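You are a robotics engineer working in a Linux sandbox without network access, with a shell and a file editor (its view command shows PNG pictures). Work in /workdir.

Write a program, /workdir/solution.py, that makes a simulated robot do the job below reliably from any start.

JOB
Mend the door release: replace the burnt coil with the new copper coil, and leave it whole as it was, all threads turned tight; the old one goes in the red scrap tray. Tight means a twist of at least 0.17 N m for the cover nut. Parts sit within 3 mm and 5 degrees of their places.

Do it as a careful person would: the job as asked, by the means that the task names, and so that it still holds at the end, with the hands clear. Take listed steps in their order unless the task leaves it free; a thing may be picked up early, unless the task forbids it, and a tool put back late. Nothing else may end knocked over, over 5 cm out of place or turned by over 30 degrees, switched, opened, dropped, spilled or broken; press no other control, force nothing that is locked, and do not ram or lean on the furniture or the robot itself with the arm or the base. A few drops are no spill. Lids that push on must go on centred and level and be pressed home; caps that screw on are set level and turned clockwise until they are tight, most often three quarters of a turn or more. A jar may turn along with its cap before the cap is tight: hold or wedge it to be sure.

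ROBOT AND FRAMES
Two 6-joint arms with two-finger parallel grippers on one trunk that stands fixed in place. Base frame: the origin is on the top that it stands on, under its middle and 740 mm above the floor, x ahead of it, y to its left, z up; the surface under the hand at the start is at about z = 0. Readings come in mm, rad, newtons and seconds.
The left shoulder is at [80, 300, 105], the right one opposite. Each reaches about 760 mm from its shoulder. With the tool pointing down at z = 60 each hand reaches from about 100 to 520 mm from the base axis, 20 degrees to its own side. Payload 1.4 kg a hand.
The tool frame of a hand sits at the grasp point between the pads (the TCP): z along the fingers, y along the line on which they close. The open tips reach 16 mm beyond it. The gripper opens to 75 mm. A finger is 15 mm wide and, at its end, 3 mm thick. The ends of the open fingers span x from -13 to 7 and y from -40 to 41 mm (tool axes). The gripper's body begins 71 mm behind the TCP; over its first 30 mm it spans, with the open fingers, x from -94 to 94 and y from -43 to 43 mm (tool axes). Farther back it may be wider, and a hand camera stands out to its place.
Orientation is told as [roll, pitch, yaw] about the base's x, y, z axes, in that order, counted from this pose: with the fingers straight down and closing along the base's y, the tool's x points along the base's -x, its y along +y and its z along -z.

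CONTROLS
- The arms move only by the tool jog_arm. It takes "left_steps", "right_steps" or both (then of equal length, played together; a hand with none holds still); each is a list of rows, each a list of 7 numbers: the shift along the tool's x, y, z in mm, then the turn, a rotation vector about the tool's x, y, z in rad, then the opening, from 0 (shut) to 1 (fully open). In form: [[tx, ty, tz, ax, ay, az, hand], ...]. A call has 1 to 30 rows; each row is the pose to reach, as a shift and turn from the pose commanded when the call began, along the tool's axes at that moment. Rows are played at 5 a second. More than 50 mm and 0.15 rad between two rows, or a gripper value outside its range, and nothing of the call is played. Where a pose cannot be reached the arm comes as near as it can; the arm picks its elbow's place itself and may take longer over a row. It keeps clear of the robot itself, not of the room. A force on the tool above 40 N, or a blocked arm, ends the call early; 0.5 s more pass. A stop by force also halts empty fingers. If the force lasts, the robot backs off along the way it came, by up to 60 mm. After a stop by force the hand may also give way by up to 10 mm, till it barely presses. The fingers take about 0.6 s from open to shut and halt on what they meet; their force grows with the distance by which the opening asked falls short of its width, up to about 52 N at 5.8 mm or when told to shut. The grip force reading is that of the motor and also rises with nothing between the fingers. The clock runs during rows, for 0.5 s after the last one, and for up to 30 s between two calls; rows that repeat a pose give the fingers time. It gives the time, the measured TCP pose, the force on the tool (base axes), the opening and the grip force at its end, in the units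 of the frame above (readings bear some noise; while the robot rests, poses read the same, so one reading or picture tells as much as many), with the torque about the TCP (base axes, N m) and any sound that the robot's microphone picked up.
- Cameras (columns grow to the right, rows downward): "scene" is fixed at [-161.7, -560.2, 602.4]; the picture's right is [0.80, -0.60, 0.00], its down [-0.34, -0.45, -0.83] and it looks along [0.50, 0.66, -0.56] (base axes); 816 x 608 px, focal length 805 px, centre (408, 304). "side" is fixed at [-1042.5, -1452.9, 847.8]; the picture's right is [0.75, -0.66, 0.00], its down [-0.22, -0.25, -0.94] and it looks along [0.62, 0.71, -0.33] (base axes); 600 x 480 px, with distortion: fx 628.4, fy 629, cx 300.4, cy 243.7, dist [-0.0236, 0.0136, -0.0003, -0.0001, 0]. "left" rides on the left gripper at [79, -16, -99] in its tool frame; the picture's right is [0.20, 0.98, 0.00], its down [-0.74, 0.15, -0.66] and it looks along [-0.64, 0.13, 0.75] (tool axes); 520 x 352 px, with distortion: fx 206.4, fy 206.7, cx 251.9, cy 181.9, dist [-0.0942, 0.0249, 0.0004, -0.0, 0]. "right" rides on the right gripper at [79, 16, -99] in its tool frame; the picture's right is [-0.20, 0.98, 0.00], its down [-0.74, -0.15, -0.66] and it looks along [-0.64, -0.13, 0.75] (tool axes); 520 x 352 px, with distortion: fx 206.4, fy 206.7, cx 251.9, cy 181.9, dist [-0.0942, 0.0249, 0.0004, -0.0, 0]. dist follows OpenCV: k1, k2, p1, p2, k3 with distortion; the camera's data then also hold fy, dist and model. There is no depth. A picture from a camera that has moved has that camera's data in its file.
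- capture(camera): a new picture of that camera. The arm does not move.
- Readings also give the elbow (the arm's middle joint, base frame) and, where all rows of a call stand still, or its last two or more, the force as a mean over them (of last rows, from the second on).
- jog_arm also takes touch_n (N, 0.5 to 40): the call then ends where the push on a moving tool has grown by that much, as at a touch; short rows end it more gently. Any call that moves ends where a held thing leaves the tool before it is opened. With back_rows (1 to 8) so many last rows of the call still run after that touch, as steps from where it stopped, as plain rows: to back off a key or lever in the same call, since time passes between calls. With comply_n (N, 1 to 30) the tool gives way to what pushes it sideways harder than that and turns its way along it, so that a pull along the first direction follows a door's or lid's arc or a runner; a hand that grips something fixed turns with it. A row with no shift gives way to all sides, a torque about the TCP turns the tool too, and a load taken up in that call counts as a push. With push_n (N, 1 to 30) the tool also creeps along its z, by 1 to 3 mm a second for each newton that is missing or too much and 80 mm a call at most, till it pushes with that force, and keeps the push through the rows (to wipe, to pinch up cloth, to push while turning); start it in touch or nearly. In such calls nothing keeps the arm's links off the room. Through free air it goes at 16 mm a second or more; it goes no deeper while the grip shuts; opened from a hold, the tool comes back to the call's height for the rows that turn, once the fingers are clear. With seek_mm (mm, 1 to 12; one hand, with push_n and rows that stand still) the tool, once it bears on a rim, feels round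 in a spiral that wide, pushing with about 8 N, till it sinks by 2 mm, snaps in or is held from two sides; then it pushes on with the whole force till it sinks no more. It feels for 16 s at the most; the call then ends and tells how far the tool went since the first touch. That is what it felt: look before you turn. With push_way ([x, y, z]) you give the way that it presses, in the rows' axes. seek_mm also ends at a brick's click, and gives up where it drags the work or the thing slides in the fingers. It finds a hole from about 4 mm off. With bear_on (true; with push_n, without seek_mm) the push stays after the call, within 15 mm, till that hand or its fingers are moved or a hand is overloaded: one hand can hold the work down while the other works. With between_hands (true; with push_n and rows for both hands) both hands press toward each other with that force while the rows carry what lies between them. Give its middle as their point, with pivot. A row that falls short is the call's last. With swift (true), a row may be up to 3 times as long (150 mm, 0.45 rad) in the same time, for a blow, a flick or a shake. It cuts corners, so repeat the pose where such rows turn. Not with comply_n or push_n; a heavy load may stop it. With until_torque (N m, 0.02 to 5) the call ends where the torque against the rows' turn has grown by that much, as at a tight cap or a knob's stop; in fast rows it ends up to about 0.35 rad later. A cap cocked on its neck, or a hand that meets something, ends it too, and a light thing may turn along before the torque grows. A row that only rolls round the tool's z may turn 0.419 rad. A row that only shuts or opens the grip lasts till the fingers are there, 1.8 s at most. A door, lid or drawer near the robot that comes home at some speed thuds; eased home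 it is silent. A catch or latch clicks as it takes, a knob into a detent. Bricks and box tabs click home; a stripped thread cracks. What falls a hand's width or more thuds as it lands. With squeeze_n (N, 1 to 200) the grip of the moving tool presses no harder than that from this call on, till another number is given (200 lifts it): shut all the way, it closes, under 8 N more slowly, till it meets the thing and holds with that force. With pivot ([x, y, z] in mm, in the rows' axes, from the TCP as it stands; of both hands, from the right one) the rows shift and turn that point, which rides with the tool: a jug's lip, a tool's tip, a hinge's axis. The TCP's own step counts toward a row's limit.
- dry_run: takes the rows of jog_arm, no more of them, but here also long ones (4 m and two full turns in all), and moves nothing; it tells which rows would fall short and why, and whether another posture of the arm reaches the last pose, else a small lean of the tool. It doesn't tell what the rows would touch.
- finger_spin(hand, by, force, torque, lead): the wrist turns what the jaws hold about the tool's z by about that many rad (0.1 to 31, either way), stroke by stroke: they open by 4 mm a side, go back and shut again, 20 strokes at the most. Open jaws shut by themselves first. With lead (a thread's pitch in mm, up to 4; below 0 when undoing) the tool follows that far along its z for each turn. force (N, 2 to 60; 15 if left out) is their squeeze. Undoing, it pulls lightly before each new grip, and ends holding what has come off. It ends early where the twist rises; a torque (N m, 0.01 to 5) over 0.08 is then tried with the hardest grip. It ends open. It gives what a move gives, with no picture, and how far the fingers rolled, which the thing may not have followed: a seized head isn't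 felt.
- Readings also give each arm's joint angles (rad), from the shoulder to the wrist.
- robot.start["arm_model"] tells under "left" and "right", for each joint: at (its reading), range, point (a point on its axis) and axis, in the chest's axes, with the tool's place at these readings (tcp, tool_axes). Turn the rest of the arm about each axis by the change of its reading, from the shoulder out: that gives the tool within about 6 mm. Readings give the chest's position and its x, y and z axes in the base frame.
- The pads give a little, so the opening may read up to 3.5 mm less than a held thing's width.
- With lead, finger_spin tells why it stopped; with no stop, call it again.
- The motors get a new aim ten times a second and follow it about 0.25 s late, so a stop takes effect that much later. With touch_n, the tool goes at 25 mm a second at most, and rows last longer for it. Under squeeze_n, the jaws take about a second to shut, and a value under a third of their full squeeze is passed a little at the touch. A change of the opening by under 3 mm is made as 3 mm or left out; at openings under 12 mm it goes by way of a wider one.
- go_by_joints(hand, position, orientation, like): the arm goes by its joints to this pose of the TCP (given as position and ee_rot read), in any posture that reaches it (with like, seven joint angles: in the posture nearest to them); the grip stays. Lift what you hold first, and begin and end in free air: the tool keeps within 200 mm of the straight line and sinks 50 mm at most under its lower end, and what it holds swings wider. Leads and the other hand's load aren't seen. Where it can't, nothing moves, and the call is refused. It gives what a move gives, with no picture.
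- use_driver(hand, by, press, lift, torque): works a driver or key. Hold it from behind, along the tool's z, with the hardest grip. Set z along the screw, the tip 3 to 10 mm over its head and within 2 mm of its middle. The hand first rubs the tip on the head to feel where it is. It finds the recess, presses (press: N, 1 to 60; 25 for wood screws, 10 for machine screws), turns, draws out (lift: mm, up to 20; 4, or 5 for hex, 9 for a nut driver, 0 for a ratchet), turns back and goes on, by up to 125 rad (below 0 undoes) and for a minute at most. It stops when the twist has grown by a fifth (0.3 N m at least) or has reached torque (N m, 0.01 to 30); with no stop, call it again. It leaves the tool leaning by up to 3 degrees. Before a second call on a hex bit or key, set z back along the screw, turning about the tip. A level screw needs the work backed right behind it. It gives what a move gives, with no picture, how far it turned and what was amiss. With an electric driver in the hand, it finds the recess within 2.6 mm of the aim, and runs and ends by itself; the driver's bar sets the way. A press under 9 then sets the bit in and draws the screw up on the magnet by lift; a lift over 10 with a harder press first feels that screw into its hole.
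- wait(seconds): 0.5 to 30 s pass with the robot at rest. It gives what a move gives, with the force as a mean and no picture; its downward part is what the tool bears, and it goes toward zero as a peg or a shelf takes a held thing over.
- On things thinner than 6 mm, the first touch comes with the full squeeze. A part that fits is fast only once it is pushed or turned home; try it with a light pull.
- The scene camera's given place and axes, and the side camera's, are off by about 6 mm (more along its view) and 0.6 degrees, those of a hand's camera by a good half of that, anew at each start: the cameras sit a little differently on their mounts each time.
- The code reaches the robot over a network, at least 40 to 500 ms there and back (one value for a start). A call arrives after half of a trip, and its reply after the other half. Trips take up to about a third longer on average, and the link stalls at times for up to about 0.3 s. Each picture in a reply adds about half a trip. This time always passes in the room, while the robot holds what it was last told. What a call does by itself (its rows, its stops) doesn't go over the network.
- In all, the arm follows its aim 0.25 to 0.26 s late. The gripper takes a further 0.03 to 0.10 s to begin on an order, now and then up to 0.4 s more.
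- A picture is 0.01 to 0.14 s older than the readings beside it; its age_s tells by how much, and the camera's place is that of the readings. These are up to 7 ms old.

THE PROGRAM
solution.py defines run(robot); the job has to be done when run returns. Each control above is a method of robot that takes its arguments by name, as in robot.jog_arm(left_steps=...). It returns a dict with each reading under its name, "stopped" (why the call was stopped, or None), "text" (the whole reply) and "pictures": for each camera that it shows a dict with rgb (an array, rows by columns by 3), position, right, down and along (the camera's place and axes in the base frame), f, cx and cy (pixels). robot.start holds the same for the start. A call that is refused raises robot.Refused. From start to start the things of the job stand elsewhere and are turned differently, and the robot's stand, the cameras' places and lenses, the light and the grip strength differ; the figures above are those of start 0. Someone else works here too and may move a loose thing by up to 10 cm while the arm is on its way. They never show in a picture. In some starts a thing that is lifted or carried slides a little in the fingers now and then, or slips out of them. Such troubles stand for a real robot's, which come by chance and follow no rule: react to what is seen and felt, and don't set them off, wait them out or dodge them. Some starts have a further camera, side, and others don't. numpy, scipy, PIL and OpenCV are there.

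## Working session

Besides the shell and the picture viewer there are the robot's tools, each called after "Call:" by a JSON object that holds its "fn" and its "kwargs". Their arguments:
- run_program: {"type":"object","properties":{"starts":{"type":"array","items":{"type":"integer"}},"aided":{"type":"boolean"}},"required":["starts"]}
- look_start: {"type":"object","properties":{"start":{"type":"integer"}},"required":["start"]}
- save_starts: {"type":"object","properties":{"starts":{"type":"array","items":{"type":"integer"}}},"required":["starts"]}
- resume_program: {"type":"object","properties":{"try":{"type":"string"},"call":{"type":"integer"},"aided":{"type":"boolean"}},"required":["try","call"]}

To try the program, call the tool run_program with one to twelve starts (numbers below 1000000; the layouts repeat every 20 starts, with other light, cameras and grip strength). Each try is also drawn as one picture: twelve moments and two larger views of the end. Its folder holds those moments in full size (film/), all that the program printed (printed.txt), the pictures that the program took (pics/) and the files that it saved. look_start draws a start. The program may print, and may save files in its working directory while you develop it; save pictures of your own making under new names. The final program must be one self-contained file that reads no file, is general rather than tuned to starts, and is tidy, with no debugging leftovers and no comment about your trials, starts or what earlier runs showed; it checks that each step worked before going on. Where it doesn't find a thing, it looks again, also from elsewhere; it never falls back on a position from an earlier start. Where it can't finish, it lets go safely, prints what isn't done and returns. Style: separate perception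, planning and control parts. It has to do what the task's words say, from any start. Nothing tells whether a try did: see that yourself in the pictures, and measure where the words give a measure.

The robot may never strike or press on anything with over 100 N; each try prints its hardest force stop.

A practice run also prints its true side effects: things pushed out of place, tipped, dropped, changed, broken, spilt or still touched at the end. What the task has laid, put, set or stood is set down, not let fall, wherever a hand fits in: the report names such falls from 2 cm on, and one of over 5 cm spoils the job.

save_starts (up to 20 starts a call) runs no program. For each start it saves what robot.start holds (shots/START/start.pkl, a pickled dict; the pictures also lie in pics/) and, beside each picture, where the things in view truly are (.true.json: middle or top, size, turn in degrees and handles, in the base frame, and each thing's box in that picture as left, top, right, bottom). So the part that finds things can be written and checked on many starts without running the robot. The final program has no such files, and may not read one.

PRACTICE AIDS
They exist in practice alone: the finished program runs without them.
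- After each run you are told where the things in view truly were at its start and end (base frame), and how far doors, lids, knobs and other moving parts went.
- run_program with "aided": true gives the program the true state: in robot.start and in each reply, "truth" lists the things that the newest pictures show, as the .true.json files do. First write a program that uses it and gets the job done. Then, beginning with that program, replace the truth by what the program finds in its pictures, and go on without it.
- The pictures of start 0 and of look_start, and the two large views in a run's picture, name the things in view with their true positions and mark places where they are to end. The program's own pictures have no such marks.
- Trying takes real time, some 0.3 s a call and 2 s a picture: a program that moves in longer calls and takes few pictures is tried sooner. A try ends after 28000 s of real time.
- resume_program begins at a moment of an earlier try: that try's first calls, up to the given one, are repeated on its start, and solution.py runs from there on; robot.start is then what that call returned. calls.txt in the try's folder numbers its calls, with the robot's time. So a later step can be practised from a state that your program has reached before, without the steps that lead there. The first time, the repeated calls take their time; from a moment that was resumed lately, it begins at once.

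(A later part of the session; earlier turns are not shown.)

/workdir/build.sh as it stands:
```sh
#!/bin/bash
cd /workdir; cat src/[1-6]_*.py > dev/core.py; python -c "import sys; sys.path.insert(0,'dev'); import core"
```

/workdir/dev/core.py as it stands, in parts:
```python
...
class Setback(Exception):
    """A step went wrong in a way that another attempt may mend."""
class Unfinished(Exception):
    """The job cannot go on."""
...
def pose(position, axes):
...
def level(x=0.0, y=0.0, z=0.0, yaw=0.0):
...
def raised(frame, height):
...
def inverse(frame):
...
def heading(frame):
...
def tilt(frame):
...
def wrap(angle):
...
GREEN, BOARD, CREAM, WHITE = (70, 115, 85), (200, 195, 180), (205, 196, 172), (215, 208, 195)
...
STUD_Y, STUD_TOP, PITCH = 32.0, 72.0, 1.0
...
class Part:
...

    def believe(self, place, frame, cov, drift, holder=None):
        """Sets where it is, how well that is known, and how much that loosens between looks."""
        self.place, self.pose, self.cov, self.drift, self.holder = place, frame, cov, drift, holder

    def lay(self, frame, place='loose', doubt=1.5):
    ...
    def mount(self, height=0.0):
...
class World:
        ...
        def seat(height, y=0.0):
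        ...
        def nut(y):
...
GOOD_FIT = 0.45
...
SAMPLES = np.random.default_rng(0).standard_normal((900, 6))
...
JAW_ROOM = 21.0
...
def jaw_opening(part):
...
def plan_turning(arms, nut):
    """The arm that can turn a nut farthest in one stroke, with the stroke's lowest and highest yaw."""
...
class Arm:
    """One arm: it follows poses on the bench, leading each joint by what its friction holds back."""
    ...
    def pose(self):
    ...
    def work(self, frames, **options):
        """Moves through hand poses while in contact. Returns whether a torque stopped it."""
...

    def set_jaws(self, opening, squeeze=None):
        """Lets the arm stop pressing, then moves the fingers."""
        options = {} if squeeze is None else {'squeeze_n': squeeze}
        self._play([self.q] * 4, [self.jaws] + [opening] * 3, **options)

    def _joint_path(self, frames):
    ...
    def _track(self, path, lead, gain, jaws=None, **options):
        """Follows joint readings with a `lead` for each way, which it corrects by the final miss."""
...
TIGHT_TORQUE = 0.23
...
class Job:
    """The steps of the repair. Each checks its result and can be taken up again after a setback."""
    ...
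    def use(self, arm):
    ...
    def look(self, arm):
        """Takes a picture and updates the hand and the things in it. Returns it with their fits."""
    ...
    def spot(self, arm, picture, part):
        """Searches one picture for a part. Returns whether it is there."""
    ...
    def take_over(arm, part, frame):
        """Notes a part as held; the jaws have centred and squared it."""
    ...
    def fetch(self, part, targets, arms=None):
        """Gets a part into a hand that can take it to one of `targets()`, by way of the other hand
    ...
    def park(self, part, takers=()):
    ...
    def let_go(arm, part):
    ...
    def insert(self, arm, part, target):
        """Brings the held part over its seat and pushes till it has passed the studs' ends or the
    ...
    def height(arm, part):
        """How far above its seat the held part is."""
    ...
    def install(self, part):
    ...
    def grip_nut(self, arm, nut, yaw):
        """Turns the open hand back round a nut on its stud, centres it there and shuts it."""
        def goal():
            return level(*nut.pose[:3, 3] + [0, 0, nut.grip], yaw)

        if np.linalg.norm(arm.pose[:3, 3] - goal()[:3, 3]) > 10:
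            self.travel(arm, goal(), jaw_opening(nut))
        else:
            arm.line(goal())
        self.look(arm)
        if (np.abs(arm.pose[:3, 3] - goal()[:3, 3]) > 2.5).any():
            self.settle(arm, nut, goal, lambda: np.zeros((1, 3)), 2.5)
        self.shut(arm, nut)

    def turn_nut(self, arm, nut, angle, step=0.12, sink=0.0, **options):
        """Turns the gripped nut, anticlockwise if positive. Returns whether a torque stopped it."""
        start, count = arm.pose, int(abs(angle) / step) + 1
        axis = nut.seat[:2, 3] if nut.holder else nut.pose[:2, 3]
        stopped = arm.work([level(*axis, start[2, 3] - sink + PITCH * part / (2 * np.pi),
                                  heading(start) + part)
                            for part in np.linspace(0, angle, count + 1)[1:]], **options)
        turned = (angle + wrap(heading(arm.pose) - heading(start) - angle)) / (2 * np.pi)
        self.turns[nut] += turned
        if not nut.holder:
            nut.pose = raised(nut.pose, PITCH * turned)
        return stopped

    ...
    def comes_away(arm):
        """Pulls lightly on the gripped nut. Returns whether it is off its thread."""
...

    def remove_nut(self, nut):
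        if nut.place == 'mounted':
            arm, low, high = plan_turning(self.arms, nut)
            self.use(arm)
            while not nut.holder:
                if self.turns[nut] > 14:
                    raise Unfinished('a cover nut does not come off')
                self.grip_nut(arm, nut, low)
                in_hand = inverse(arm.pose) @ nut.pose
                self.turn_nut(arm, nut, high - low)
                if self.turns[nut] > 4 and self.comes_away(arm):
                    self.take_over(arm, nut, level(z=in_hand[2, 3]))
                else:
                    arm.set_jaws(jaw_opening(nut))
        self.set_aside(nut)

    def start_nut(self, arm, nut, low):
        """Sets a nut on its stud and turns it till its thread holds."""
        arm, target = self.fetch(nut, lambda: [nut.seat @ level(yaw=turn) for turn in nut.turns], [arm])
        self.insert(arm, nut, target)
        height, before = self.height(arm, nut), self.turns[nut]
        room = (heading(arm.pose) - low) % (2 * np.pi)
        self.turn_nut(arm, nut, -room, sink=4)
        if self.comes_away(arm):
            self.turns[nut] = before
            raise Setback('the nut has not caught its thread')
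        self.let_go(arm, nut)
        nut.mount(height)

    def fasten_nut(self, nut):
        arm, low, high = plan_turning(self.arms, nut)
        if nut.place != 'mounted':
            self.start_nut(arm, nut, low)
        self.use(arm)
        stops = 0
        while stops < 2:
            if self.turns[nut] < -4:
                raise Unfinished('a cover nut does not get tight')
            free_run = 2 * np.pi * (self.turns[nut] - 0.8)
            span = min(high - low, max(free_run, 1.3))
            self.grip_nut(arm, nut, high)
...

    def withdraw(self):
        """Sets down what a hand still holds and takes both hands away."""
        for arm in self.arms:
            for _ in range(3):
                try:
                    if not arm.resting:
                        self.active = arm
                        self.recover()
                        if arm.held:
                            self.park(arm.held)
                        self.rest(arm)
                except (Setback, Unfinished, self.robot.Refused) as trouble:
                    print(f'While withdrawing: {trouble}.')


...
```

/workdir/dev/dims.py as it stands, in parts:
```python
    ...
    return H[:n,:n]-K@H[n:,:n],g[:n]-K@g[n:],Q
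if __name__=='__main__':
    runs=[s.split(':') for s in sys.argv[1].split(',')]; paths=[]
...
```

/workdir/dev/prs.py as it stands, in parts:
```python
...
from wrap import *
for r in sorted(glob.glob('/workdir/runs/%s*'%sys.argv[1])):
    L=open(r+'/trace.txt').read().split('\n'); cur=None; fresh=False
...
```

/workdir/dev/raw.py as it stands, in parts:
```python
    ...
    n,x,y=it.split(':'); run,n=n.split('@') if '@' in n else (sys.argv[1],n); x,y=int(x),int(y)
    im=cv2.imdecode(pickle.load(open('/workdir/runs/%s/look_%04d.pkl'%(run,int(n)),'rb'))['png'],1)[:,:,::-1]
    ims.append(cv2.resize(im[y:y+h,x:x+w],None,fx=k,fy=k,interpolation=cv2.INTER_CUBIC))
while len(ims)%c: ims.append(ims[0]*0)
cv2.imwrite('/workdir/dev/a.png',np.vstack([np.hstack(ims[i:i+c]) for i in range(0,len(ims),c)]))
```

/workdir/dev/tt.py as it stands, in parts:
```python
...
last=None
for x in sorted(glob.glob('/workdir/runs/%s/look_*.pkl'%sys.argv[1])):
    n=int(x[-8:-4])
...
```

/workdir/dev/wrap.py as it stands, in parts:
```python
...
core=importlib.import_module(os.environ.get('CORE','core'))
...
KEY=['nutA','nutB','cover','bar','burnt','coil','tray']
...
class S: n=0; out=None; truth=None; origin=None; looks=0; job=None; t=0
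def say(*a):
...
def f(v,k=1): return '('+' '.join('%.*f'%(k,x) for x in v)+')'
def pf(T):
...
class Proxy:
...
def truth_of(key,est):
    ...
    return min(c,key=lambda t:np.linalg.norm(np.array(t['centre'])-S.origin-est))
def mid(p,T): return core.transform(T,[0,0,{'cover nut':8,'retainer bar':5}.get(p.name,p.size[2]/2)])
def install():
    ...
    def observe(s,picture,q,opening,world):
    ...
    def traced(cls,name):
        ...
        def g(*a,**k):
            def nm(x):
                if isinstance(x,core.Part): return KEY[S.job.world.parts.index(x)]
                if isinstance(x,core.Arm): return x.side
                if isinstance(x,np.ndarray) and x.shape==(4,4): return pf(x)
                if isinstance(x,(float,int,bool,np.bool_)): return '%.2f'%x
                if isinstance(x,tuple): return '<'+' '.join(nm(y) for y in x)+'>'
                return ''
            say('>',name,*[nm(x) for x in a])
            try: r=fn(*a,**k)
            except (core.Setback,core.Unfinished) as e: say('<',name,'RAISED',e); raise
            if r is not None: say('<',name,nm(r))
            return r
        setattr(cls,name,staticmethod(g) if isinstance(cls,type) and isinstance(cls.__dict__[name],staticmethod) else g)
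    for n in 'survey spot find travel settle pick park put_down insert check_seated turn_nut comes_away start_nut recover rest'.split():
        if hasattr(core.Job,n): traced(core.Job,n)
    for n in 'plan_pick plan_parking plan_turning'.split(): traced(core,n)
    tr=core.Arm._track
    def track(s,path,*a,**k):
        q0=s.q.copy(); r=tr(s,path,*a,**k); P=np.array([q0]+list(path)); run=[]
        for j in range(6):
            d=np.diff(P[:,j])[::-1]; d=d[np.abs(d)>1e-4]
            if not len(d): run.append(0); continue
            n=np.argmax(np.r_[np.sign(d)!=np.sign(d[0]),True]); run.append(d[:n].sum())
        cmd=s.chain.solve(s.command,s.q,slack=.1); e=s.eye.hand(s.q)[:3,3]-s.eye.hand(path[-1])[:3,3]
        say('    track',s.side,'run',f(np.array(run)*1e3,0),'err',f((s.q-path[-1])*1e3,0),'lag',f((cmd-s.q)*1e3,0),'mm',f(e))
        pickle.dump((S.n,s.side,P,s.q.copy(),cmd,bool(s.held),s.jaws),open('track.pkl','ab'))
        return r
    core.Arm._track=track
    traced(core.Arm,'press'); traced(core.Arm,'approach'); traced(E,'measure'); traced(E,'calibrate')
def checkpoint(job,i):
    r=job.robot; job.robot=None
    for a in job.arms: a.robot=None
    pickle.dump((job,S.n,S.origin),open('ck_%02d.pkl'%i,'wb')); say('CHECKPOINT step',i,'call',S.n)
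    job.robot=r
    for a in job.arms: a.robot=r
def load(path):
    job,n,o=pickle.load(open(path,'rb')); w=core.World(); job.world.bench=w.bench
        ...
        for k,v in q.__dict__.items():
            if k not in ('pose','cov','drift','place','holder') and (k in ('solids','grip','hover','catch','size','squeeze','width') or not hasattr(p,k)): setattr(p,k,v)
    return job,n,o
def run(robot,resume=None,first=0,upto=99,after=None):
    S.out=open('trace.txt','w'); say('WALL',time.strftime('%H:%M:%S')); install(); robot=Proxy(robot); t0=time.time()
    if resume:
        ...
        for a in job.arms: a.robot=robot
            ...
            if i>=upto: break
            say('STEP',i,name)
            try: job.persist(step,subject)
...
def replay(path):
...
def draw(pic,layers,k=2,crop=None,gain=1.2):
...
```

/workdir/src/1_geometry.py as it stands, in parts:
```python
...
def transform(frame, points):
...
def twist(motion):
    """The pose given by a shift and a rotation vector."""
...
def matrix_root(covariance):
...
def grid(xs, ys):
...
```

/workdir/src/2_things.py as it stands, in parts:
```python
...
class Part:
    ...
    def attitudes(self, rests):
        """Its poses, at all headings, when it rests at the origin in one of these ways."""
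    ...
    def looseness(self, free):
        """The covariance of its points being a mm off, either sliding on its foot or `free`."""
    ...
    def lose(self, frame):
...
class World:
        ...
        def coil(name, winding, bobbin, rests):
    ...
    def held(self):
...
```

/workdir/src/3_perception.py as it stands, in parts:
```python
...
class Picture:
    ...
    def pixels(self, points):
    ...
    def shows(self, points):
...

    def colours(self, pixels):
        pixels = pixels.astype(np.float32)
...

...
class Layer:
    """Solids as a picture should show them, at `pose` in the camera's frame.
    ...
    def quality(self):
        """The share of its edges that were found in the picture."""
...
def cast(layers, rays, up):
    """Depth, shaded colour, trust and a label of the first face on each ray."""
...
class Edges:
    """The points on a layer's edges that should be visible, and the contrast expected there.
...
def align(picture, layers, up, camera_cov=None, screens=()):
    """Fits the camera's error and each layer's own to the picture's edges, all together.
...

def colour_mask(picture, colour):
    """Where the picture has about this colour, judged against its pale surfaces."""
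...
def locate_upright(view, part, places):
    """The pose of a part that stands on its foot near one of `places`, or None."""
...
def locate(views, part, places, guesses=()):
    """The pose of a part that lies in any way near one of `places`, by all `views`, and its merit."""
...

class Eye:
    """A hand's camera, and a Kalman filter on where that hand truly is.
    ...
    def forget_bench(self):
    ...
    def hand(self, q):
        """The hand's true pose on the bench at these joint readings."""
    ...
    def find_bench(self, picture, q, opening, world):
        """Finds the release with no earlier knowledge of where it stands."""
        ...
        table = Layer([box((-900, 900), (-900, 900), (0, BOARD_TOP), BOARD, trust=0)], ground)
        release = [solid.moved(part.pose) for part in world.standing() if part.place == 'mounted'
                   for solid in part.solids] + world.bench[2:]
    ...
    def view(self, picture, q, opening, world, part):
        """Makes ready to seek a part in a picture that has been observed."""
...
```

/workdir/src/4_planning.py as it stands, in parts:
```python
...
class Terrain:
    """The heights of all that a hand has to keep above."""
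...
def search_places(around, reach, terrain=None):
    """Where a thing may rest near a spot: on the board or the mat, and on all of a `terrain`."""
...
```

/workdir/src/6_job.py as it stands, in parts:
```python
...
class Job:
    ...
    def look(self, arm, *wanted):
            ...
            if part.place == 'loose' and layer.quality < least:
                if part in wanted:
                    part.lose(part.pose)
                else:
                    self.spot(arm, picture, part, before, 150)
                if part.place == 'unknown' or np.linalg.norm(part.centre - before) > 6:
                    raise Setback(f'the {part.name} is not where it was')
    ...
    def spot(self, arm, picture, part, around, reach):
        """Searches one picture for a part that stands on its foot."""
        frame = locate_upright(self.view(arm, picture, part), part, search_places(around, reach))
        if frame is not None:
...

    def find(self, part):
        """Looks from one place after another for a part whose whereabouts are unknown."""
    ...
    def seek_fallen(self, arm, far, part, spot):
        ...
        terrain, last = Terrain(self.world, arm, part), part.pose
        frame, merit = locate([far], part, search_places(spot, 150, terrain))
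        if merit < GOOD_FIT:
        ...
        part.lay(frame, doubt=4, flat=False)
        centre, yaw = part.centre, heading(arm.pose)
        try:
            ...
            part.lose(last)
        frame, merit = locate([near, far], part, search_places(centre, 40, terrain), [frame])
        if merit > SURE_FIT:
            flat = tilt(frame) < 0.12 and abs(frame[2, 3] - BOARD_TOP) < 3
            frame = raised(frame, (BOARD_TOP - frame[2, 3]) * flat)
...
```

```bash
cd /workdir && cat > dev/ed.py <<'E'
G,T,P,L,C,J=['/workdir/src/%s.py'%n for n in '1_geometry 2_things 3_perception 4_planning 5_control 6_job'.split()]
W='/workdir/dev/wrap.py'
def sub(path,a,b,count=1):
    s=open(path).read(); assert a in s,(path,a); open(path,'w').write(s.replace(a,b,count))
def between(path,a,b,new):
    s=open(path).read(); i=s.index(a); j=s.index(b,i) if b else len(s); open(path,'w').write(s[:i]+new+s[j:])
E
PYTHONPATH=dev python3 - <<'E'
from ed import *
sub(T,'''    def believe(self''','''    def same_way_round(self, frame):
        """A pose of it or the one half a turn round that looks alike, whichever is nearer its last."""
        last = frame if self.pose is None else self.pose
        return frame if last[:3, 0] @ frame[:3, 0] >= 0 else frame @ level(yaw=np.pi)

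    def believe(self''')
sub(C,'''    def set_jaws(''','''    def rub(self, centre, radius):
        """Spirals out from a pose and back to it, so that a part that bears on a rim finds its way."""
        radii = np.r_[np.linspace(0.3, 1, 12), np.ones(12), 0.5, 0] * radius
        self.work([level(r * np.cos(0.7 * k), r * np.sin(0.7 * k)) @ centre for k, r in enumerate(radii)])

    def set_jaws(''')
between(J,'''                if part in wanted:
                    part.lose''','''                if part.place == 'unknown' or''','''                if part in wanted:
                    part.lose(part.pose)
                if tilt(part.pose) < 0.01:
                    self.spot(arm, picture, part, before, 150)
''')
sub(J,"self.travel(arm, goal(), jaw_opening(nut))","self.travel(arm, goal(), nut.extent[1] + JAW_ROOM)")
between(J,'    def remove_nut','    def withdraw','''    def remove_nut(self, nut):
        if nut.place != 'mounted':
            return
        arm, low, high = plan_turning(self.arms, nut)
        self.use(arm)
        while self.turns[nut] < 14:
            self.grip_nut(arm, nut, low)
            in_hand = level(z=(inverse(arm.pose) @ nut.pose)[2, 3])
            self.turn_nut(arm, nut, high - low)
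            if self.turns[nut] > 4 and self.comes_away(arm):
                self.take_over(arm, nut, in_hand)
                self.park(nut)
                return
            arm.let_go()
        raise Unfinished('a cover nut does not come off')

    def start_nut(self, arm, nut, low):
        """Sets a nut on its stud and turns it till its thread holds."""
        arm, target = self.fetch(nut, lambda: [nut.seat @ level(yaw=turn) for turn in nut.turns], [arm])
        self.insert(arm, nut, target)
        in_hand, before = nut.pose, self.turns[nut]
        nut.mount(self.height(arm, nut))
        arm.held = None
        self.turn_nut(arm, nut, -((heading(arm.pose) - low) % (2 * np.pi)), sink=4)
        if self.comes_away(arm):
            self.turns[nut] = before
            self.take_over(arm, nut, in_hand)
            raise Setback('the nut has not caught its thread')
        arm.let_go()

    def fasten_nut(self, nut):
        arm, low, high = plan_turning(self.arms, nut)
        if nut.place != 'mounted':
            self.start_nut(arm, nut, low)
        self.use(arm)
        stops = 0
        while stops < 2:
            if self.turns[nut] < -4:
                raise Unfinished('a cover nut does not get tight')
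            free_run = 2 * np.pi * (self.turns[nut] - 0.8)
            span = min(high - low, max(free_run, 1.3))
            self.grip_nut(arm, nut, high)
            stopped = self.turn_nut(arm, nut, -span, 0.12 if free_run > 1.3 else 0.05,
                                    until_torque=TIGHT_TORQUE)
            arm.let_go()
            stops = stops + 1 if stopped else 0
        self.travel(arm, arm.pose)
        self.look(arm)
        if nut.pose[2, 3] > nut.seat[2, 3] + 3 and self.turns[nut] > 2:
            self.remove_nut(nut)
            raise Setback('a cover nut has jammed above the cover')

''')
sub(J,"        axis = nut.seat[:2, 3] if nut.holder else nut.pose[:2, 3]\n","")
between(J,"        stopped = arm.work([level(*axis","        turned = (","""        stopped = arm.work([level(*nut.pose[:2, 3], start[2, 3] - sink + PITCH * turn / (2 * np.pi),
                                  heading(start) + turn)
                            for turn in np.linspace(0, angle, count + 1)[1:]], **options)
""")
sub(J,"""        if not nut.holder:
            nut.pose = raised(nut.pose, PITCH * turned)
""","""        nut.pose = raised(nut.pose, PITCH * turned)
""")
# dev wrapper
sub(W,"{'cover nut':8,'retainer bar':5}.get(p.name,p.size[2]/2)","{'cover nut':8,'retainer bar':5}.get(p.name,p.extent[2]/2)")
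sub(W,"'survey spot find travel settle pick park put_down insert check_seated turn_nut comes_away start_nut recover rest'","'survey spot find seek_fallen travel settle pick park put_down insert turn_nut comes_away start_nut recover rest'")
sub(W,"for n in 'plan_pick plan_parking plan_turning'.split()","for n in 'plan_pick plan_parking plan_turning locate locate_upright'.split()")
sub(W,"traced(E,'measure'); ","traced(core.Arm,'rub'); ")
sub(W,"('solids','grip','hover','catch','size','squeeze','width')","('solids','grip','hover','catch','extent','squeeze','rests','outline','middle')")
sub(W,"def checkpoint(job,i):",'''def inject(p_drop,bias,seed):
    """deliberate drops during carries, and a bias at insertion"""
    rng=np.random.default_rng(seed); fol=core.Arm.follow; S.drops={}
    def follow(s,frames,jaws=None):
        if s.held and len(frames)>5 and S.in_travel:
            key=(S.step,); P=np.array([s.pose[:3,3]]+[x[:3,3] for x in frames]); d=np.cumsum(np.linalg.norm(np.diff(P,axis=0),axis=1))
            if d[-1]>50 and S.drops.get(key,0)<1 and rng.random()<p_drop:
                S.drops[key]=1; k=int(np.searchsorted(d,rng.uniform(.1,1)*d[-1])); path=s._joint_path(frames[:k+3]); k=min(k,len(path)-1)
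                say('INJECT drop',s.held.name,'at',pf(frames[k]@s.held.pose)); w=min(s.opening+14,75)
                path=path+[path[-1]]*2; j=[0]*k+[w]*3+[0]*9
                s._track(path,s.lead,0,j[:len(path)+2]); s.set_jaws(0); raise core.Setback('injected')
        return fol(s,frames,jaws)
    core.Arm.follow=follow; tr=core.Job.travel
    def travel(*a,**k):
        S.in_travel=True
        try: return tr(*a,**k)
        finally: S.in_travel=False
    core.Job.travel=travel; S.in_travel=False
    if bias:
        st=core.Job.settle
        def settle(s,arm,part,goal,points,tol):
            if part.holder and S.drops.get(('b',S.step)) is None:
                S.drops[('b',S.step)]=1; a=rng.uniform(0,6.28); D=core.level(bias*np.cos(a),bias*np.sin(a)); say('INJECT bias',f(D[:2,3]))
                return st(s,arm,part,lambda:D@goal(),points,tol)
            return st(s,arm,part,goal,points,tol)
        core.Job.settle=settle
def checkpoint(job,i):''')
sub(W,"upto=99,after=None):","upto=99,after=None,drop=0,bias=0):")
sub(W,"install(); robot=Proxy(robot);","install(); robot=Proxy(robot); inject(drop,bias,int(abs(sum(robot.start['left_position']))*1000)+first);")
sub(W,"say('STEP',i,name)","say('STEP',i,name); S.step=i")
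E
./build.sh; python3 -m pyflakes dev/core.py 2>/dev/null; awk 'length>104{print FILENAME": "FNR": "length}' src/*.py; grep -n "jaw_opening\|\.size\[\|\.width\b\|underside\|\.radius\|\.colour" src/*.py | grep -v "solid\.\|body\." | cut -c1-150
```

```text
src/2_things.py: 255: 106
src/4_planning.py: 220: 105
src/5_control.py: 95: 106
src/6_job.py: 20: 105
src/1_geometry.py:5:  part:  at the middle of a part's underside, z up, x along its length;
src/2_things.py:34:        self.radius = np.linalg.norm(self.corners - self.middle, axis=1).max()
src/2_things.py:35:        self.colour, self.trust = np.array(colour, float), trust
src/3_perception.py:163:        profile = sum(picture.colours(line + k * self.along[:, None]) for k in (-1, 0, 1)) / 3
src/4_planning.py:73:    """Points on the underside of a hand and of the part that it holds, in the hand frame."""
src/4_planning.py:210:    points = transform(hand, envelope(min(part.width(grip) + room, 75)))
src/4_planning.py:230:                best = cost, arm, grip, min(part.width(grip) + room, 75)
src/6_job.py:203:        if not -4 < arm.opening - part.width(inverse(part.pose) @ arm.pose) < 3:
```

```bash
cd /workdir && cat > dev/t30.py <<'E'
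import sys,glob; sys.path.insert(0,'/workdir/dev')
from wrap import *
for r in sorted(glob.glob('/workdir/runs/%s*'%sys.argv[1]))[int(sys.argv[2])::2]:
    fs=sorted(glob.glob(r+'/look_*.pkl')); out=r[-2:]
    for x in (fs[0],fs[3]):
        e,pic,q,op,w=replay(x); B=e.bench.copy(); e.forget_bench(); w.tray.lose(None); w.coil.lose(None); t0=time.time()
        ok=e.find_bench(pic,q,op,w); out+=' | %s d%.1f %.0fs'%(ok,np.linalg.norm((e.bench-B)[:2,3]),time.time()-t0)
        for k,p in (('tray',w.tray),('coil',w.coil)):
            t0=time.time(); v=e.view(pic,q,op,w,p); F=core.locate_upright(v,p,core.search_places(np.zeros(2),np.inf))
            if F is None: out+=' %s:-'%k
            else:
                t=truth_of(k,mid(p,F)); out+=' %s:%.2f e%.1f'%(k,v.fit(F,p.looseness(False))[2],np.linalg.norm((mid(p,F)-np.array(t['centre'])+S.origin)[:2]) if t else -1)
            out+=' %.0fs'%(time.time()-t0)
    print(out,flush=True)
E
export OMP_NUM_THREADS=1; python3 dev/t30.py 024 0 > /tmp/a & python3 dev/t30.py 024 1 > /tmp/b; wait; cat /tmp/a /tmp/b
```

```text
21 | True d20.1 9s tray:0.75 e1.3 4s coil:0.79 e1.4 1s | True d24.7 8s tray:0.80 e1.2 5s coil:- 1s
23 | True d16.5 7s tray:0.80 e1.5 3s coil:- 1s | True d2.2 7s tray:0.80 e1.4 5s coil:0.77 e0.5 2s
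27 | True d14.9 7s tray:- 2s coil:0.79 e1.0 1s | True d31.8 8s tray:0.91 e2.2 5s coil:0.81 e1.8 2s
29 | True d14.0 7s tray:0.90 e2.2 4s coil:- 1s | True d13.1 7s tray:0.97 e1.6 6s coil:0.84 e1.5 2s
32 | True d33.3 7s tray:- 2s coil:0.68 e0.7 1s | True d4.9 8s tray:0.82 e1.5 4s coil:- 1s
36 | True d13.7 7s tray:0.88 e1.6 4s coil:- 2s | True d8.5 7s tray:0.97 e1.1 6s coil:- 1s
22 | True d19.9 8s tray:0.68 e1.5 4s coil:0.59 e1.7 1s | True d13.8 8s tray:0.83 e1.3 5s coil:- 1s
25 | True d18.2 6s tray:0.86 e1.7 4s coil:- 1s | True d18.6 7s tray:0.94 e1.5 5s coil:0.66 e1.0 2s
28 | True d4.3 7s tray:0.76 e1.3 5s coil:0.67 e1.7 1s | True d18.6 7s tray:0.86 e1.1 5s coil:- 1s
30 | True d27.2 6s tray:0.87 e0.9 5s coil:- 1s | True d23.1 7s tray:0.86 e1.1 5s coil:0.74 e0.3 2s
33 | True d8.6 7s tray:- 2s coil:0.70 e4.0 1s | True d24.7 7s tray:0.94 e2.7 5s coil:0.68 e2.2 1s
38 | True d11.2 8s tray:0.82 e1.4 5s coil:0.81 e1.1 2s | True d23.3 7s tray:0.87 e1.3 5s coil:- 1s
```

```bash
cd /workdir && cat > dev/loc.py <<'E'
# loc.py RUN key n1[,n2] [reach] : run locate on saved looks (first = main view), draw
import sys,glob; sys.path.insert(0,'/workdir/dev')
from wrap import *
def views(run,key,ns):
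    V=[]
    for n in ns:
        e,pic,q,op,w=replay('/workdir/runs/%s/look_%04d.pkl'%(run,n)); p=w.parts[KEY.index(key)]; ok=e.observe(pic,q,op,w)
        V.append(e.view(pic,q,op,w,p))
    class A: eye=e
    return V,p,core.Terrain(w,A,p),e.hand(q)
def up(F): return f(F[2,:3],2)
if __name__=='__main__':
    run,key=sys.argv[1:3]; ims=[]
    for item in sys.argv[3:]:
        V,p,ter,H=views(run,key,[int(n) for n in item.split(',')]); t=truth_of(key,H[:3,3]); t0=time.time()
        pl=core.search_places(H[:3,3],150,ter); rests=p.rests; res=[]
        for r in rests:
            p.rests=[r]; F,m=core.locate(V,p,pl); res.append((m,F))
            if F is not None: print('  ',np.round(r,1),'%.2f'%m,f(core.transform(F,p.middle)),'up',up(F),'yaw %.0f'%np.degrees(core.heading(F)))
        print(item,len(pl),'places %.0fs'%(time.time()-t0),'truth',t and (f(np.array(t['centre'])-S.origin),t['yaw'],t['tilt']))
        m,F=max(res,key=lambda r:r[0])
        for v in V:
            if F is None: ims.append(draw(v.picture,[],1)); continue
            l=core.Layer(p.solids,v.ground@F); l.edges=core.Edges(v.picture,l,[l]+v.screens,v.ground[:3,2]); c=v.picture.pixels(core.transform(l.pose,p.middle)).astype(int)
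            x,y=np.clip(c-60,0,v.picture.size-120); ims.append(draw(v.picture,[l],3,(x,y,x+120,y+120)))
    ims=[cv2.resize(i,(360,360)) for i in ims]
    while len(ims)%4: ims.append(ims[0]*0)
    cv2.imwrite('/workdir/dev/a.png',np.vstack([np.hstack(ims[i:i+4]) for i in range(0,len(ims),4)]))
E
export OMP_NUM_THREADS=1; python3 dev/loc.py 024_start30 coil 270 272,270 302
```

```text
   [0 0 0] 0.52 (-7.7 -83.1 33.6) up (-0.08 0.00 1.00) yaw -180
   [1.6 0.  0. ] 0.71 (-8.3 -94.6 32.8) up (-0.02 1.00 -0.01) yaw 179
   [0.  1.6 0. ] 0.79 (1.6 -63.2 87.5) up (-0.98 0.06 0.19) yaw -88
   [3.1 0.  0. ] 0.53 (92.8 67.7 20.7) up (0.10 0.39 -0.91) yaw 121
270 74 places 4s truth ('(87.0 66.0 21.0)', -90.0, 90)
   [0 0 0] 0.64 (89.1 65.9 18.8) up (-0.02 -0.05 1.00) yaw 91
   [1.6 0.  0. ] 0.74 (87.9 65.9 20.0) up (-0.01 1.00 -0.03) yaw 89
   [0.  1.6 0. ] 0.53 (84.8 60.7 34.8) up (-0.94 0.26 0.24) yaw 17
   [3.1 0.  0. ] 0.47 (90.0 65.4 15.0) up (0.16 0.06 -0.98) yaw -131
272,270 74 places 5s truth ('(87.0 66.0 21.0)', -90.0, 90)
   [0 0 0] 0.53 (1.4 -0.6 35.3) up (-0.00 -0.04 1.00) yaw 104
   [1.6 0.  0. ] 0.59 (9.1 -11.2 20.7) up (0.16 0.97 0.21) yaw -77
   [0.  1.6 0. ] 0.45 (6.1 -2.9 28.9) up (-0.77 0.62 0.16) yaw -52
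   [3.1 0.  0. ] 0.67 (8.9 -13.2 16.8) up (0.02 -0.36 -0.93) yaw 83
302 88 places 7s truth ('(1.0 0.0 36.0)', -90.0, 105)
```

View /workdir/dev/a.png

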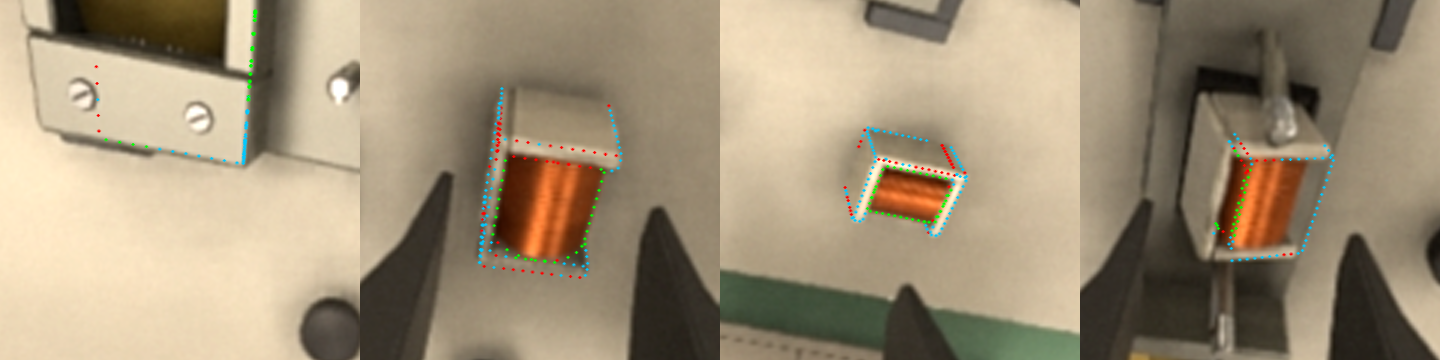

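```bash
cd /workdir && PYTHONPATH=dev python3 - <<'E'
from ed import *
sub(P,'''    def colours(self, pixels):''','''    def rays(self, pixels):
        flat = cv2.undistortPoints(((pixels - self.centre) / self.focal)[:, None], np.eye(3),
                                   self.distortion)[:, 0]
        rays = np.c_[flat, np.ones(len(flat))]
        return rays / np.linalg.norm(rays, axis=1)[:, None]

    def tones(self):
        """The logarithms of its colours, judged against its pale surfaces."""
        soft = cv2.GaussianBlur(self.rgb, (0, 0), 0.8) + 8
        light = soft.mean(2)
        pale = (soft.max(2) < 1.45 * soft.min(2)) & (light > np.percentile(light, 60))
        return np.log(soft / (np.median(soft[pale], 0) if pale.any() else np.array(BOARD, float)))

    def colours(self, pixels):''')
between(P,'def colour_mask','class Eye:','''def misfit(tones, colours):
    """From 0 to 1, how unlike these colours the tones of a picture are."""
    wanted = np.log((colours + 8) / np.add(BOARD, 8))
    error = tones - wanted
    hue, vividness = (np.linalg.norm(logs - logs.mean(-1, keepdims=True), axis=-1)
                      for logs in (error, wanted))
    excess = np.maximum(np.abs(error.mean(-1)) / 0.7, hue / (0.22 + 0.35 * vividness))
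    return np.clip((excess - 0.6) / 0.8, 0, 1)


class View:
    """A picture in which a thing made of `solids` is sought; the first of them gives its colour.

    `ground` is the frame of its poses in the camera's, and `screens` are the layers of all else.
    """

    SHIFTS = np.c_[grid(*[np.arange(-21, 22, 3.0)] * 2), np.zeros(225)]

    def __init__(self, picture, ground, solids, screens):
        self.picture, self.ground, self.solids, self.screens = picture, ground, solids, screens
        self.up, body, tones = ground[:3, 2], solids[0], picture.tones()
        self.mask = misfit(tones, 0.82 * body.colour) < 0.5
        self.core = body.middle + 0.6 * (body.corners[::1 + len(body.corners) // 12] - body.middle)
        pixels = grid(*(np.arange(1, size, 2) for size in picture.size))
        self.rays, self.tones = picture.rays(pixels), tones[1::2, 1::2].swapaxes(0, 1).reshape(-1, 3)
        self.depth, colours, _, _ = cast(screens, self.rays, self.up)
        self.unexplained = np.where(np.isfinite(self.depth), misfit(self.tones, colours), 0.3)

    def tint(self, frame, shifts):
        """The share of the thing's middle that has its colour, for each shift of it from `frame`."""
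        points = transform(self.ground, transform(frame, self.core) + shifts[:, None])
        pixels = np.clip(np.rint(self.picture.pixels(points)), 0, self.picture.size - 1).astype(int)
        return (self.mask[pixels[..., 1], pixels[..., 0]] & self.picture.shows(points)).mean(1)

    def gain(self, frame):
        """How much better the picture's colours are explained with the thing at `frame`."""
        seen = transform(self.ground @ frame, np.vstack([solid.corners for solid in self.solids]))
        seen /= np.linalg.norm(seen, axis=1)[:, None]
        toward = seen.mean(0)
        near = np.flatnonzero(self.rays @ toward > (seen @ toward).min())
        depth, colours, _, _ = cast([Layer(self.solids, self.ground @ frame)], self.rays[near], self.up)
        front = depth < self.depth[near]
        return (self.unexplained[near[front]] - misfit(self.tones[near[front]], colours[front])).sum() / 5

    def sweep(self, places, attitudes, count):
        """The best poses, by edges and colours, in one of `attitudes` near one of `places`."""
        results = []
        for place, attitude in itertools.product(places, attitudes):
            frame = level(*place) @ attitude
            shifts = self.SHIFTS[self.tint(frame, self.SHIFTS) > 0.3]
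            if not len(shifts):
                continue
            layer = Layer(self.solids, self.ground @ frame)
            edges = Edges(self.picture, layer, [layer] + self.screens, self.up)
            if edges.weight.sum() < 5:
                continue
            thin = slice(None, None, 1 + len(edges) // 120)
            points = transform(self.ground, transform(frame, edges.points[thin]) + shifts[:, None])
            score = edges.score(self.picture, self.picture.pixels(points), 1.5, thin)
            evidence = (score.max() - 0.35 * edges.weight[thin].sum()) * thin.step
            frame = level(*shifts[score.argmax()]) @ frame
            results.append((evidence + self.gain(frame), frame))
        return [frame for _, frame in sorted(results, key=lambda result: -result[0])[:count]]

    def fit(self, frame, cov):
        """Fits the thing near `frame`. Returns its pose and its layer."""
        layer = Layer(self.solids, self.ground @ frame, cov)
        align(self.picture, [layer], self.up, screens=self.screens)
        return frame @ twist(layer.offset), layer


class Sighting:
    """A part fitted to some views from a guess, with the evidence for it and the fit's quality."""

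    def __init__(self, views, guess, looseness, doubts):
        for doubt in doubts:
            cov = looseness * doubt ** 2
            for view in views:
                guess, layer = view.fit(guess, cov)
                cov = 3 * layer.fitted_cov + 0.5 * looseness
        frames, layers = zip(*(view.fit(guess, 0.6 * looseness) for view in views))
        gain = sum(view.gain(frame) for view, frame in zip(views, frames))
        self.pose = frames[0]
        self.evidence = gain + sum(layer.found - 0.4 * layer.sought for layer in layers)
        self.quality = np.mean([layer.quality for layer in layers])


def locate_upright(view, part, places):
    """The best sighting of a part that stands on its foot near one of `places`, or None."""
    sightings = [Sighting([view], frame, part.looseness(False), [2.5])
                 for frame in view.sweep(places, part.attitudes([UPRIGHT]), 4)]
    return max(sightings, key=lambda sighting: sighting.evidence, default=None)


def locate(views, part, places, guesses=()):
    """The best sighting of a part that lies in any way near one of `places`, or None."""
    def rank(sighting):
        return sighting.evidence - 0.03 * abs(sighting.evidence) * tilt(sighting.pose)

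    looseness = part.looseness(True)
    guesses = [*guesses, *(frame for rest in part.rests
                           for frame in views[0].sweep(places, part.attitudes([rest]), 4))]
    sightings = [Sighting(views, frame, looseness, (6, 3)) for frame in guesses]
    for number, sample in enumerate(SAMPLES[:24] * [1, 1, 1, 1.5, 1.5, 1.5] if sightings else ()):
        leaders = sorted(sightings, key=rank)[-3:]
        guess = leaders[number % len(leaders)].pose @ twist(4 * matrix_root(looseness) @ sample)
        sightings.append(Sighting(views, guess, looseness, (5, 2.5)))
    return max(sightings, key=rank, default=None)


''')
sub(P,"SAMPLES[:24] * [1, 1, 1, 1.5, 1.5, 1.5] if sightings else ()","SAMPLES[:24] if sightings else ()")
sub(P,"twist(4 * matrix_root","twist(5 * matrix_root")
sub(P,'''        release = [solid.moved''','''        release = [solid.moved''')
between(J,'        frame = locate_upright','    def find(','''        sighting = locate_upright(self.view(arm, picture, part), part, search_places(around, reach))
        if sighting and sighting.quality > SURE_FIT:
            part.lay(part.same_way_round(sighting.pose), doubt=3)

''')
between(J,'        frame, merit = locate([far]','        centre, yaw','''        sighting = locate([far], part, search_places(spot, 150, terrain))
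        if not sighting or sighting.quality < GOOD_FIT:
            return
        part.lay(sighting.pose, doubt=4, flat=False)
''')
between(J,'        frame, merit = locate([near','            flat = tilt','''        sighting = locate([near, far], part, search_places(centre, 40, terrain), [sighting.pose])
        if sighting.quality > SURE_FIT:
            frame = sighting.pose
''')
sub(W,"                if isinstance(x,core.Arm): return x.side\n","                if isinstance(x,core.Arm): return x.side\n                if isinstance(x,core.Sighting): return 'ev%.0f q%.2f '%(x.evidence,x.quality)+f(x.pose[:3,3])+'up'+f(x.pose[2,:3],2)\n")
E
./build.sh; cat > dev/loc.py <<'E'
# loc.py RUN key n1[,n2] ... : run locate on saved looks (first = main view), draw
import sys,glob; sys.path.insert(0,'/workdir/dev')
from wrap import *
def views(run,key,ns):
    V=[]
    for n in ns[::-1]:
        e,pic,q,op,w=replay('/workdir/runs/%s/look_%04d.pkl'%(run,n)); p=w.parts[KEY.index(key)]; ok=e.observe(pic,q,op,w)
        V.insert(0,e.view(pic,q,op,w,p))
    class A: eye=e
    return V,p,core.Terrain(w,A,p),e.hand(q)
def up(F): return f(F[2,:3],2)
ALL=[]; init=core.Sighting.__init__
def rec(s,*a): init(s,*a); ALL.append(s)
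core.Sighting.__init__=rec
def tile(v,p,F):
    if F is None: return cv2.resize(draw(v.picture,[],1),(300,300))
    l=core.Layer(p.solids,v.ground@F); l.edges=core.Edges(v.picture,l,[l]+v.screens,v.ground[:3,2]); c=v.picture.pixels(core.transform(l.pose,p.middle)).astype(int)
    h=int(np.clip(p.extent.max()*1.3,45,130)); x,y=np.clip(c-h,0,v.picture.size-2*h); return cv2.resize(draw(v.picture,[l],3,(x,y,x+2*h,y+2*h)),(300,300),interpolation=cv2.INTER_AREA)
def sheet(ims,c=6,path='/workdir/dev/a.png'):
    c=min(c,len(ims))
    while len(ims)%c: ims.append(ims[0]*0)
    cv2.imwrite(path,np.vstack([np.hstack(ims[i:i+c]) for i in range(0,len(ims),c)]))
if __name__=='__main__':
    ims=[]
    for item in sys.argv[1:]:
        run,key,ns=item.split(':'); V,p,ter,H=views(run,key,[int(n) for n in ns.split(',')]); t=truth_of(key,H[:3,3]); t0=time.time(); ALL.clear()
        s=core.locate(V,p,core.search_places(H[:3,3],150 if len(V)==1 else 50,ter))
        print(item,'%.0fs'%(time.time()-t0),'truth',t and (f(np.array(t['centre'])-S.origin,0),t['yaw'],t['tilt'])); shown=[]
        for a in sorted(ALL,key=lambda a:-a.evidence):
            if len(shown)<3 and all(np.linalg.norm(a.pose[2,:3]*[0,0,1]-b.pose[2,:3]*[0,0,1])>.3 or np.linalg.norm(a.pose[:3,2]-b.pose[:3,2])>.5 or np.linalg.norm(a.pose[:3,3]-b.pose[:3,3])>8 for b in shown):
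                shown.append(a); print('   ev%.0f q%.2f'%(a.evidence,a.quality),f(core.transform(a.pose,p.middle)),'up',up(a.pose),'z',f(a.pose[:3,2],1),'#%d'%ALL.index(a))
        ims+=[tile(v,p,s and s.pose) for v in V]
    sheet(ims)
E
export OMP_NUM_THREADS=1; ls runs/024_start29/look_02[01]*; python3 dev/loc.py 024_start30:coil:268 024_start30:coil:270 024_start30:coil:272,270 024_start30:coil:302 024_start30:bar:334 024_start30:cover:346 024_start30:cover:374 024_start29:bar:211
```

```text
runs/024_start29/look_0201.pkl
runs/024_start29/look_0203.pkl
runs/024_start29/look_0205.pkl
runs/024_start29/look_0211.pkl
runs/024_start29/look_0213.pkl
runs/024_start29/look_0215.pkl
runs/024_start29/look_0217.pkl
024_start30:coil:268 8s truth ('(87 66 21)', -90.0, 90)
   ev41 q0.88 (88.3 66.4 19.6) up (0.00 1.00 -0.09) z (1.0 0.0 -0.1) #4
   ev37 q0.89 (93.1 69.6 13.3) up (0.10 0.99 -0.05) z (1.0 0.0 -0.1) #28
   ev21 q0.59 (86.3 68.9 13.3) up (-0.37 0.13 0.92) z (0.4 -0.1 0.9) #0
024_start30:coil:270 7s truth ('(87 66 21)', -90.0, 90)
   ev43 q0.82 (87.3 65.6 21.2) up (0.00 1.00 -0.04) z (1.0 0.0 -0.0) #38
   ev38 q0.84 (90.9 69.3 14.4) up (0.08 1.00 -0.00) z (1.0 0.0 -0.0) #28
   ev30 q0.67 (96.9 74.1 20.9) up (0.50 -0.48 -0.72) z (-0.6 0.2 -0.7) #17
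024_start30:coil:272,270 7s truth ('(87 66 21)', -90.0, 90)
   ev116 q0.80 (87.8 66.4 19.9) up (-0.03 1.00 -0.03) z (1.0 0.0 -0.0) #29
   ev79 q0.64 (88.9 66.0 18.6) up (-0.03 -0.02 1.00) z (-0.0 0.0 1.0) #0
   ev72 q0.57 (89.8 66.0 20.0) up (0.06 0.99 -0.15) z (-1.0 -0.1 -0.1) #5
024_start30:coil:302 12s truth ('(1 0 36)', -90.0, 105)
   ev80 q0.84 (1.6 0.1 36.9) up (-0.03 0.96 -0.29) z (1.0 -0.0 -0.3) #16
   ev61 q0.77 (4.2 -7.1 27.1) up (-0.12 0.97 -0.19) z (1.0 -0.0 -0.2) #6
   ev45 q0.67 (3.5 -5.0 30.9) up (-0.12 0.76 -0.63) z (0.8 -0.1 -0.6) #36
024_start30:bar:334 13s truth ('(0 1 55)', -90.0, 10)
   ev123 q0.67 (0.6 0.2 54.8) up (-0.02 0.23 0.97) z (0.2 0.0 1.0) #1
   ev100 q0.49 (0.5 1.4 54.9) up (0.01 0.74 0.67) z (-0.7 0.0 0.7) #8
   ev98 q0.45 (-0.6 4.3 62.9) up (-0.05 0.05 1.00) z (-0.1 -0.0 1.0) #9
024_start30:cover:346 83s truth ('(-58 125 29)', -92.0, 0)
   ev65 q0.78 (-96.9 157.1 81.1) up (-0.96 0.29 -0.03) z (-1.0 0.0 -0.0) #38
   ev62 q0.77 (-96.5 169.3 71.1) up (-0.95 0.30 -0.03) z (-1.0 0.0 -0.0) #27
   ev58 q0.77 (-96.2 177.8 64.3) up (-0.94 0.33 -0.03) z (-1.0 0.0 -0.0) #29
024_start30:cover:374 96s truth ('(-2 0 44)', -90.0, 6)
   ev823 q0.17 (34.3 55.0 137.7) up (-0.85 0.52 0.13) z (0.9 0.5 0.1) #39
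   ev461 q0.15 (35.9 44.7 124.8) up (-0.97 0.16 0.16) z (1.0 0.2 0.2) #23
   ev438 q0.18 (29.1 50.8 129.7) up (-0.89 0.37 0.26) z (0.9 0.3 0.3) #31
024_start29:bar:211 12s truth ('(-1 0 53)', -90.0, 0)
   ev112 q0.83 (-1.0 0.4 53.3) up (0.08 0.03 1.00) z (0.0 -0.1 1.0) #19
   ev89 q0.64 (-0.2 0.6 51.9) up (0.14 -0.73 0.67) z (-0.7 -0.1 0.7) #15
   ev84 q0.69 (2.9 -3.0 44.8) up (-0.07 0.01 1.00) z (0.0 0.1 1.0) #1
```

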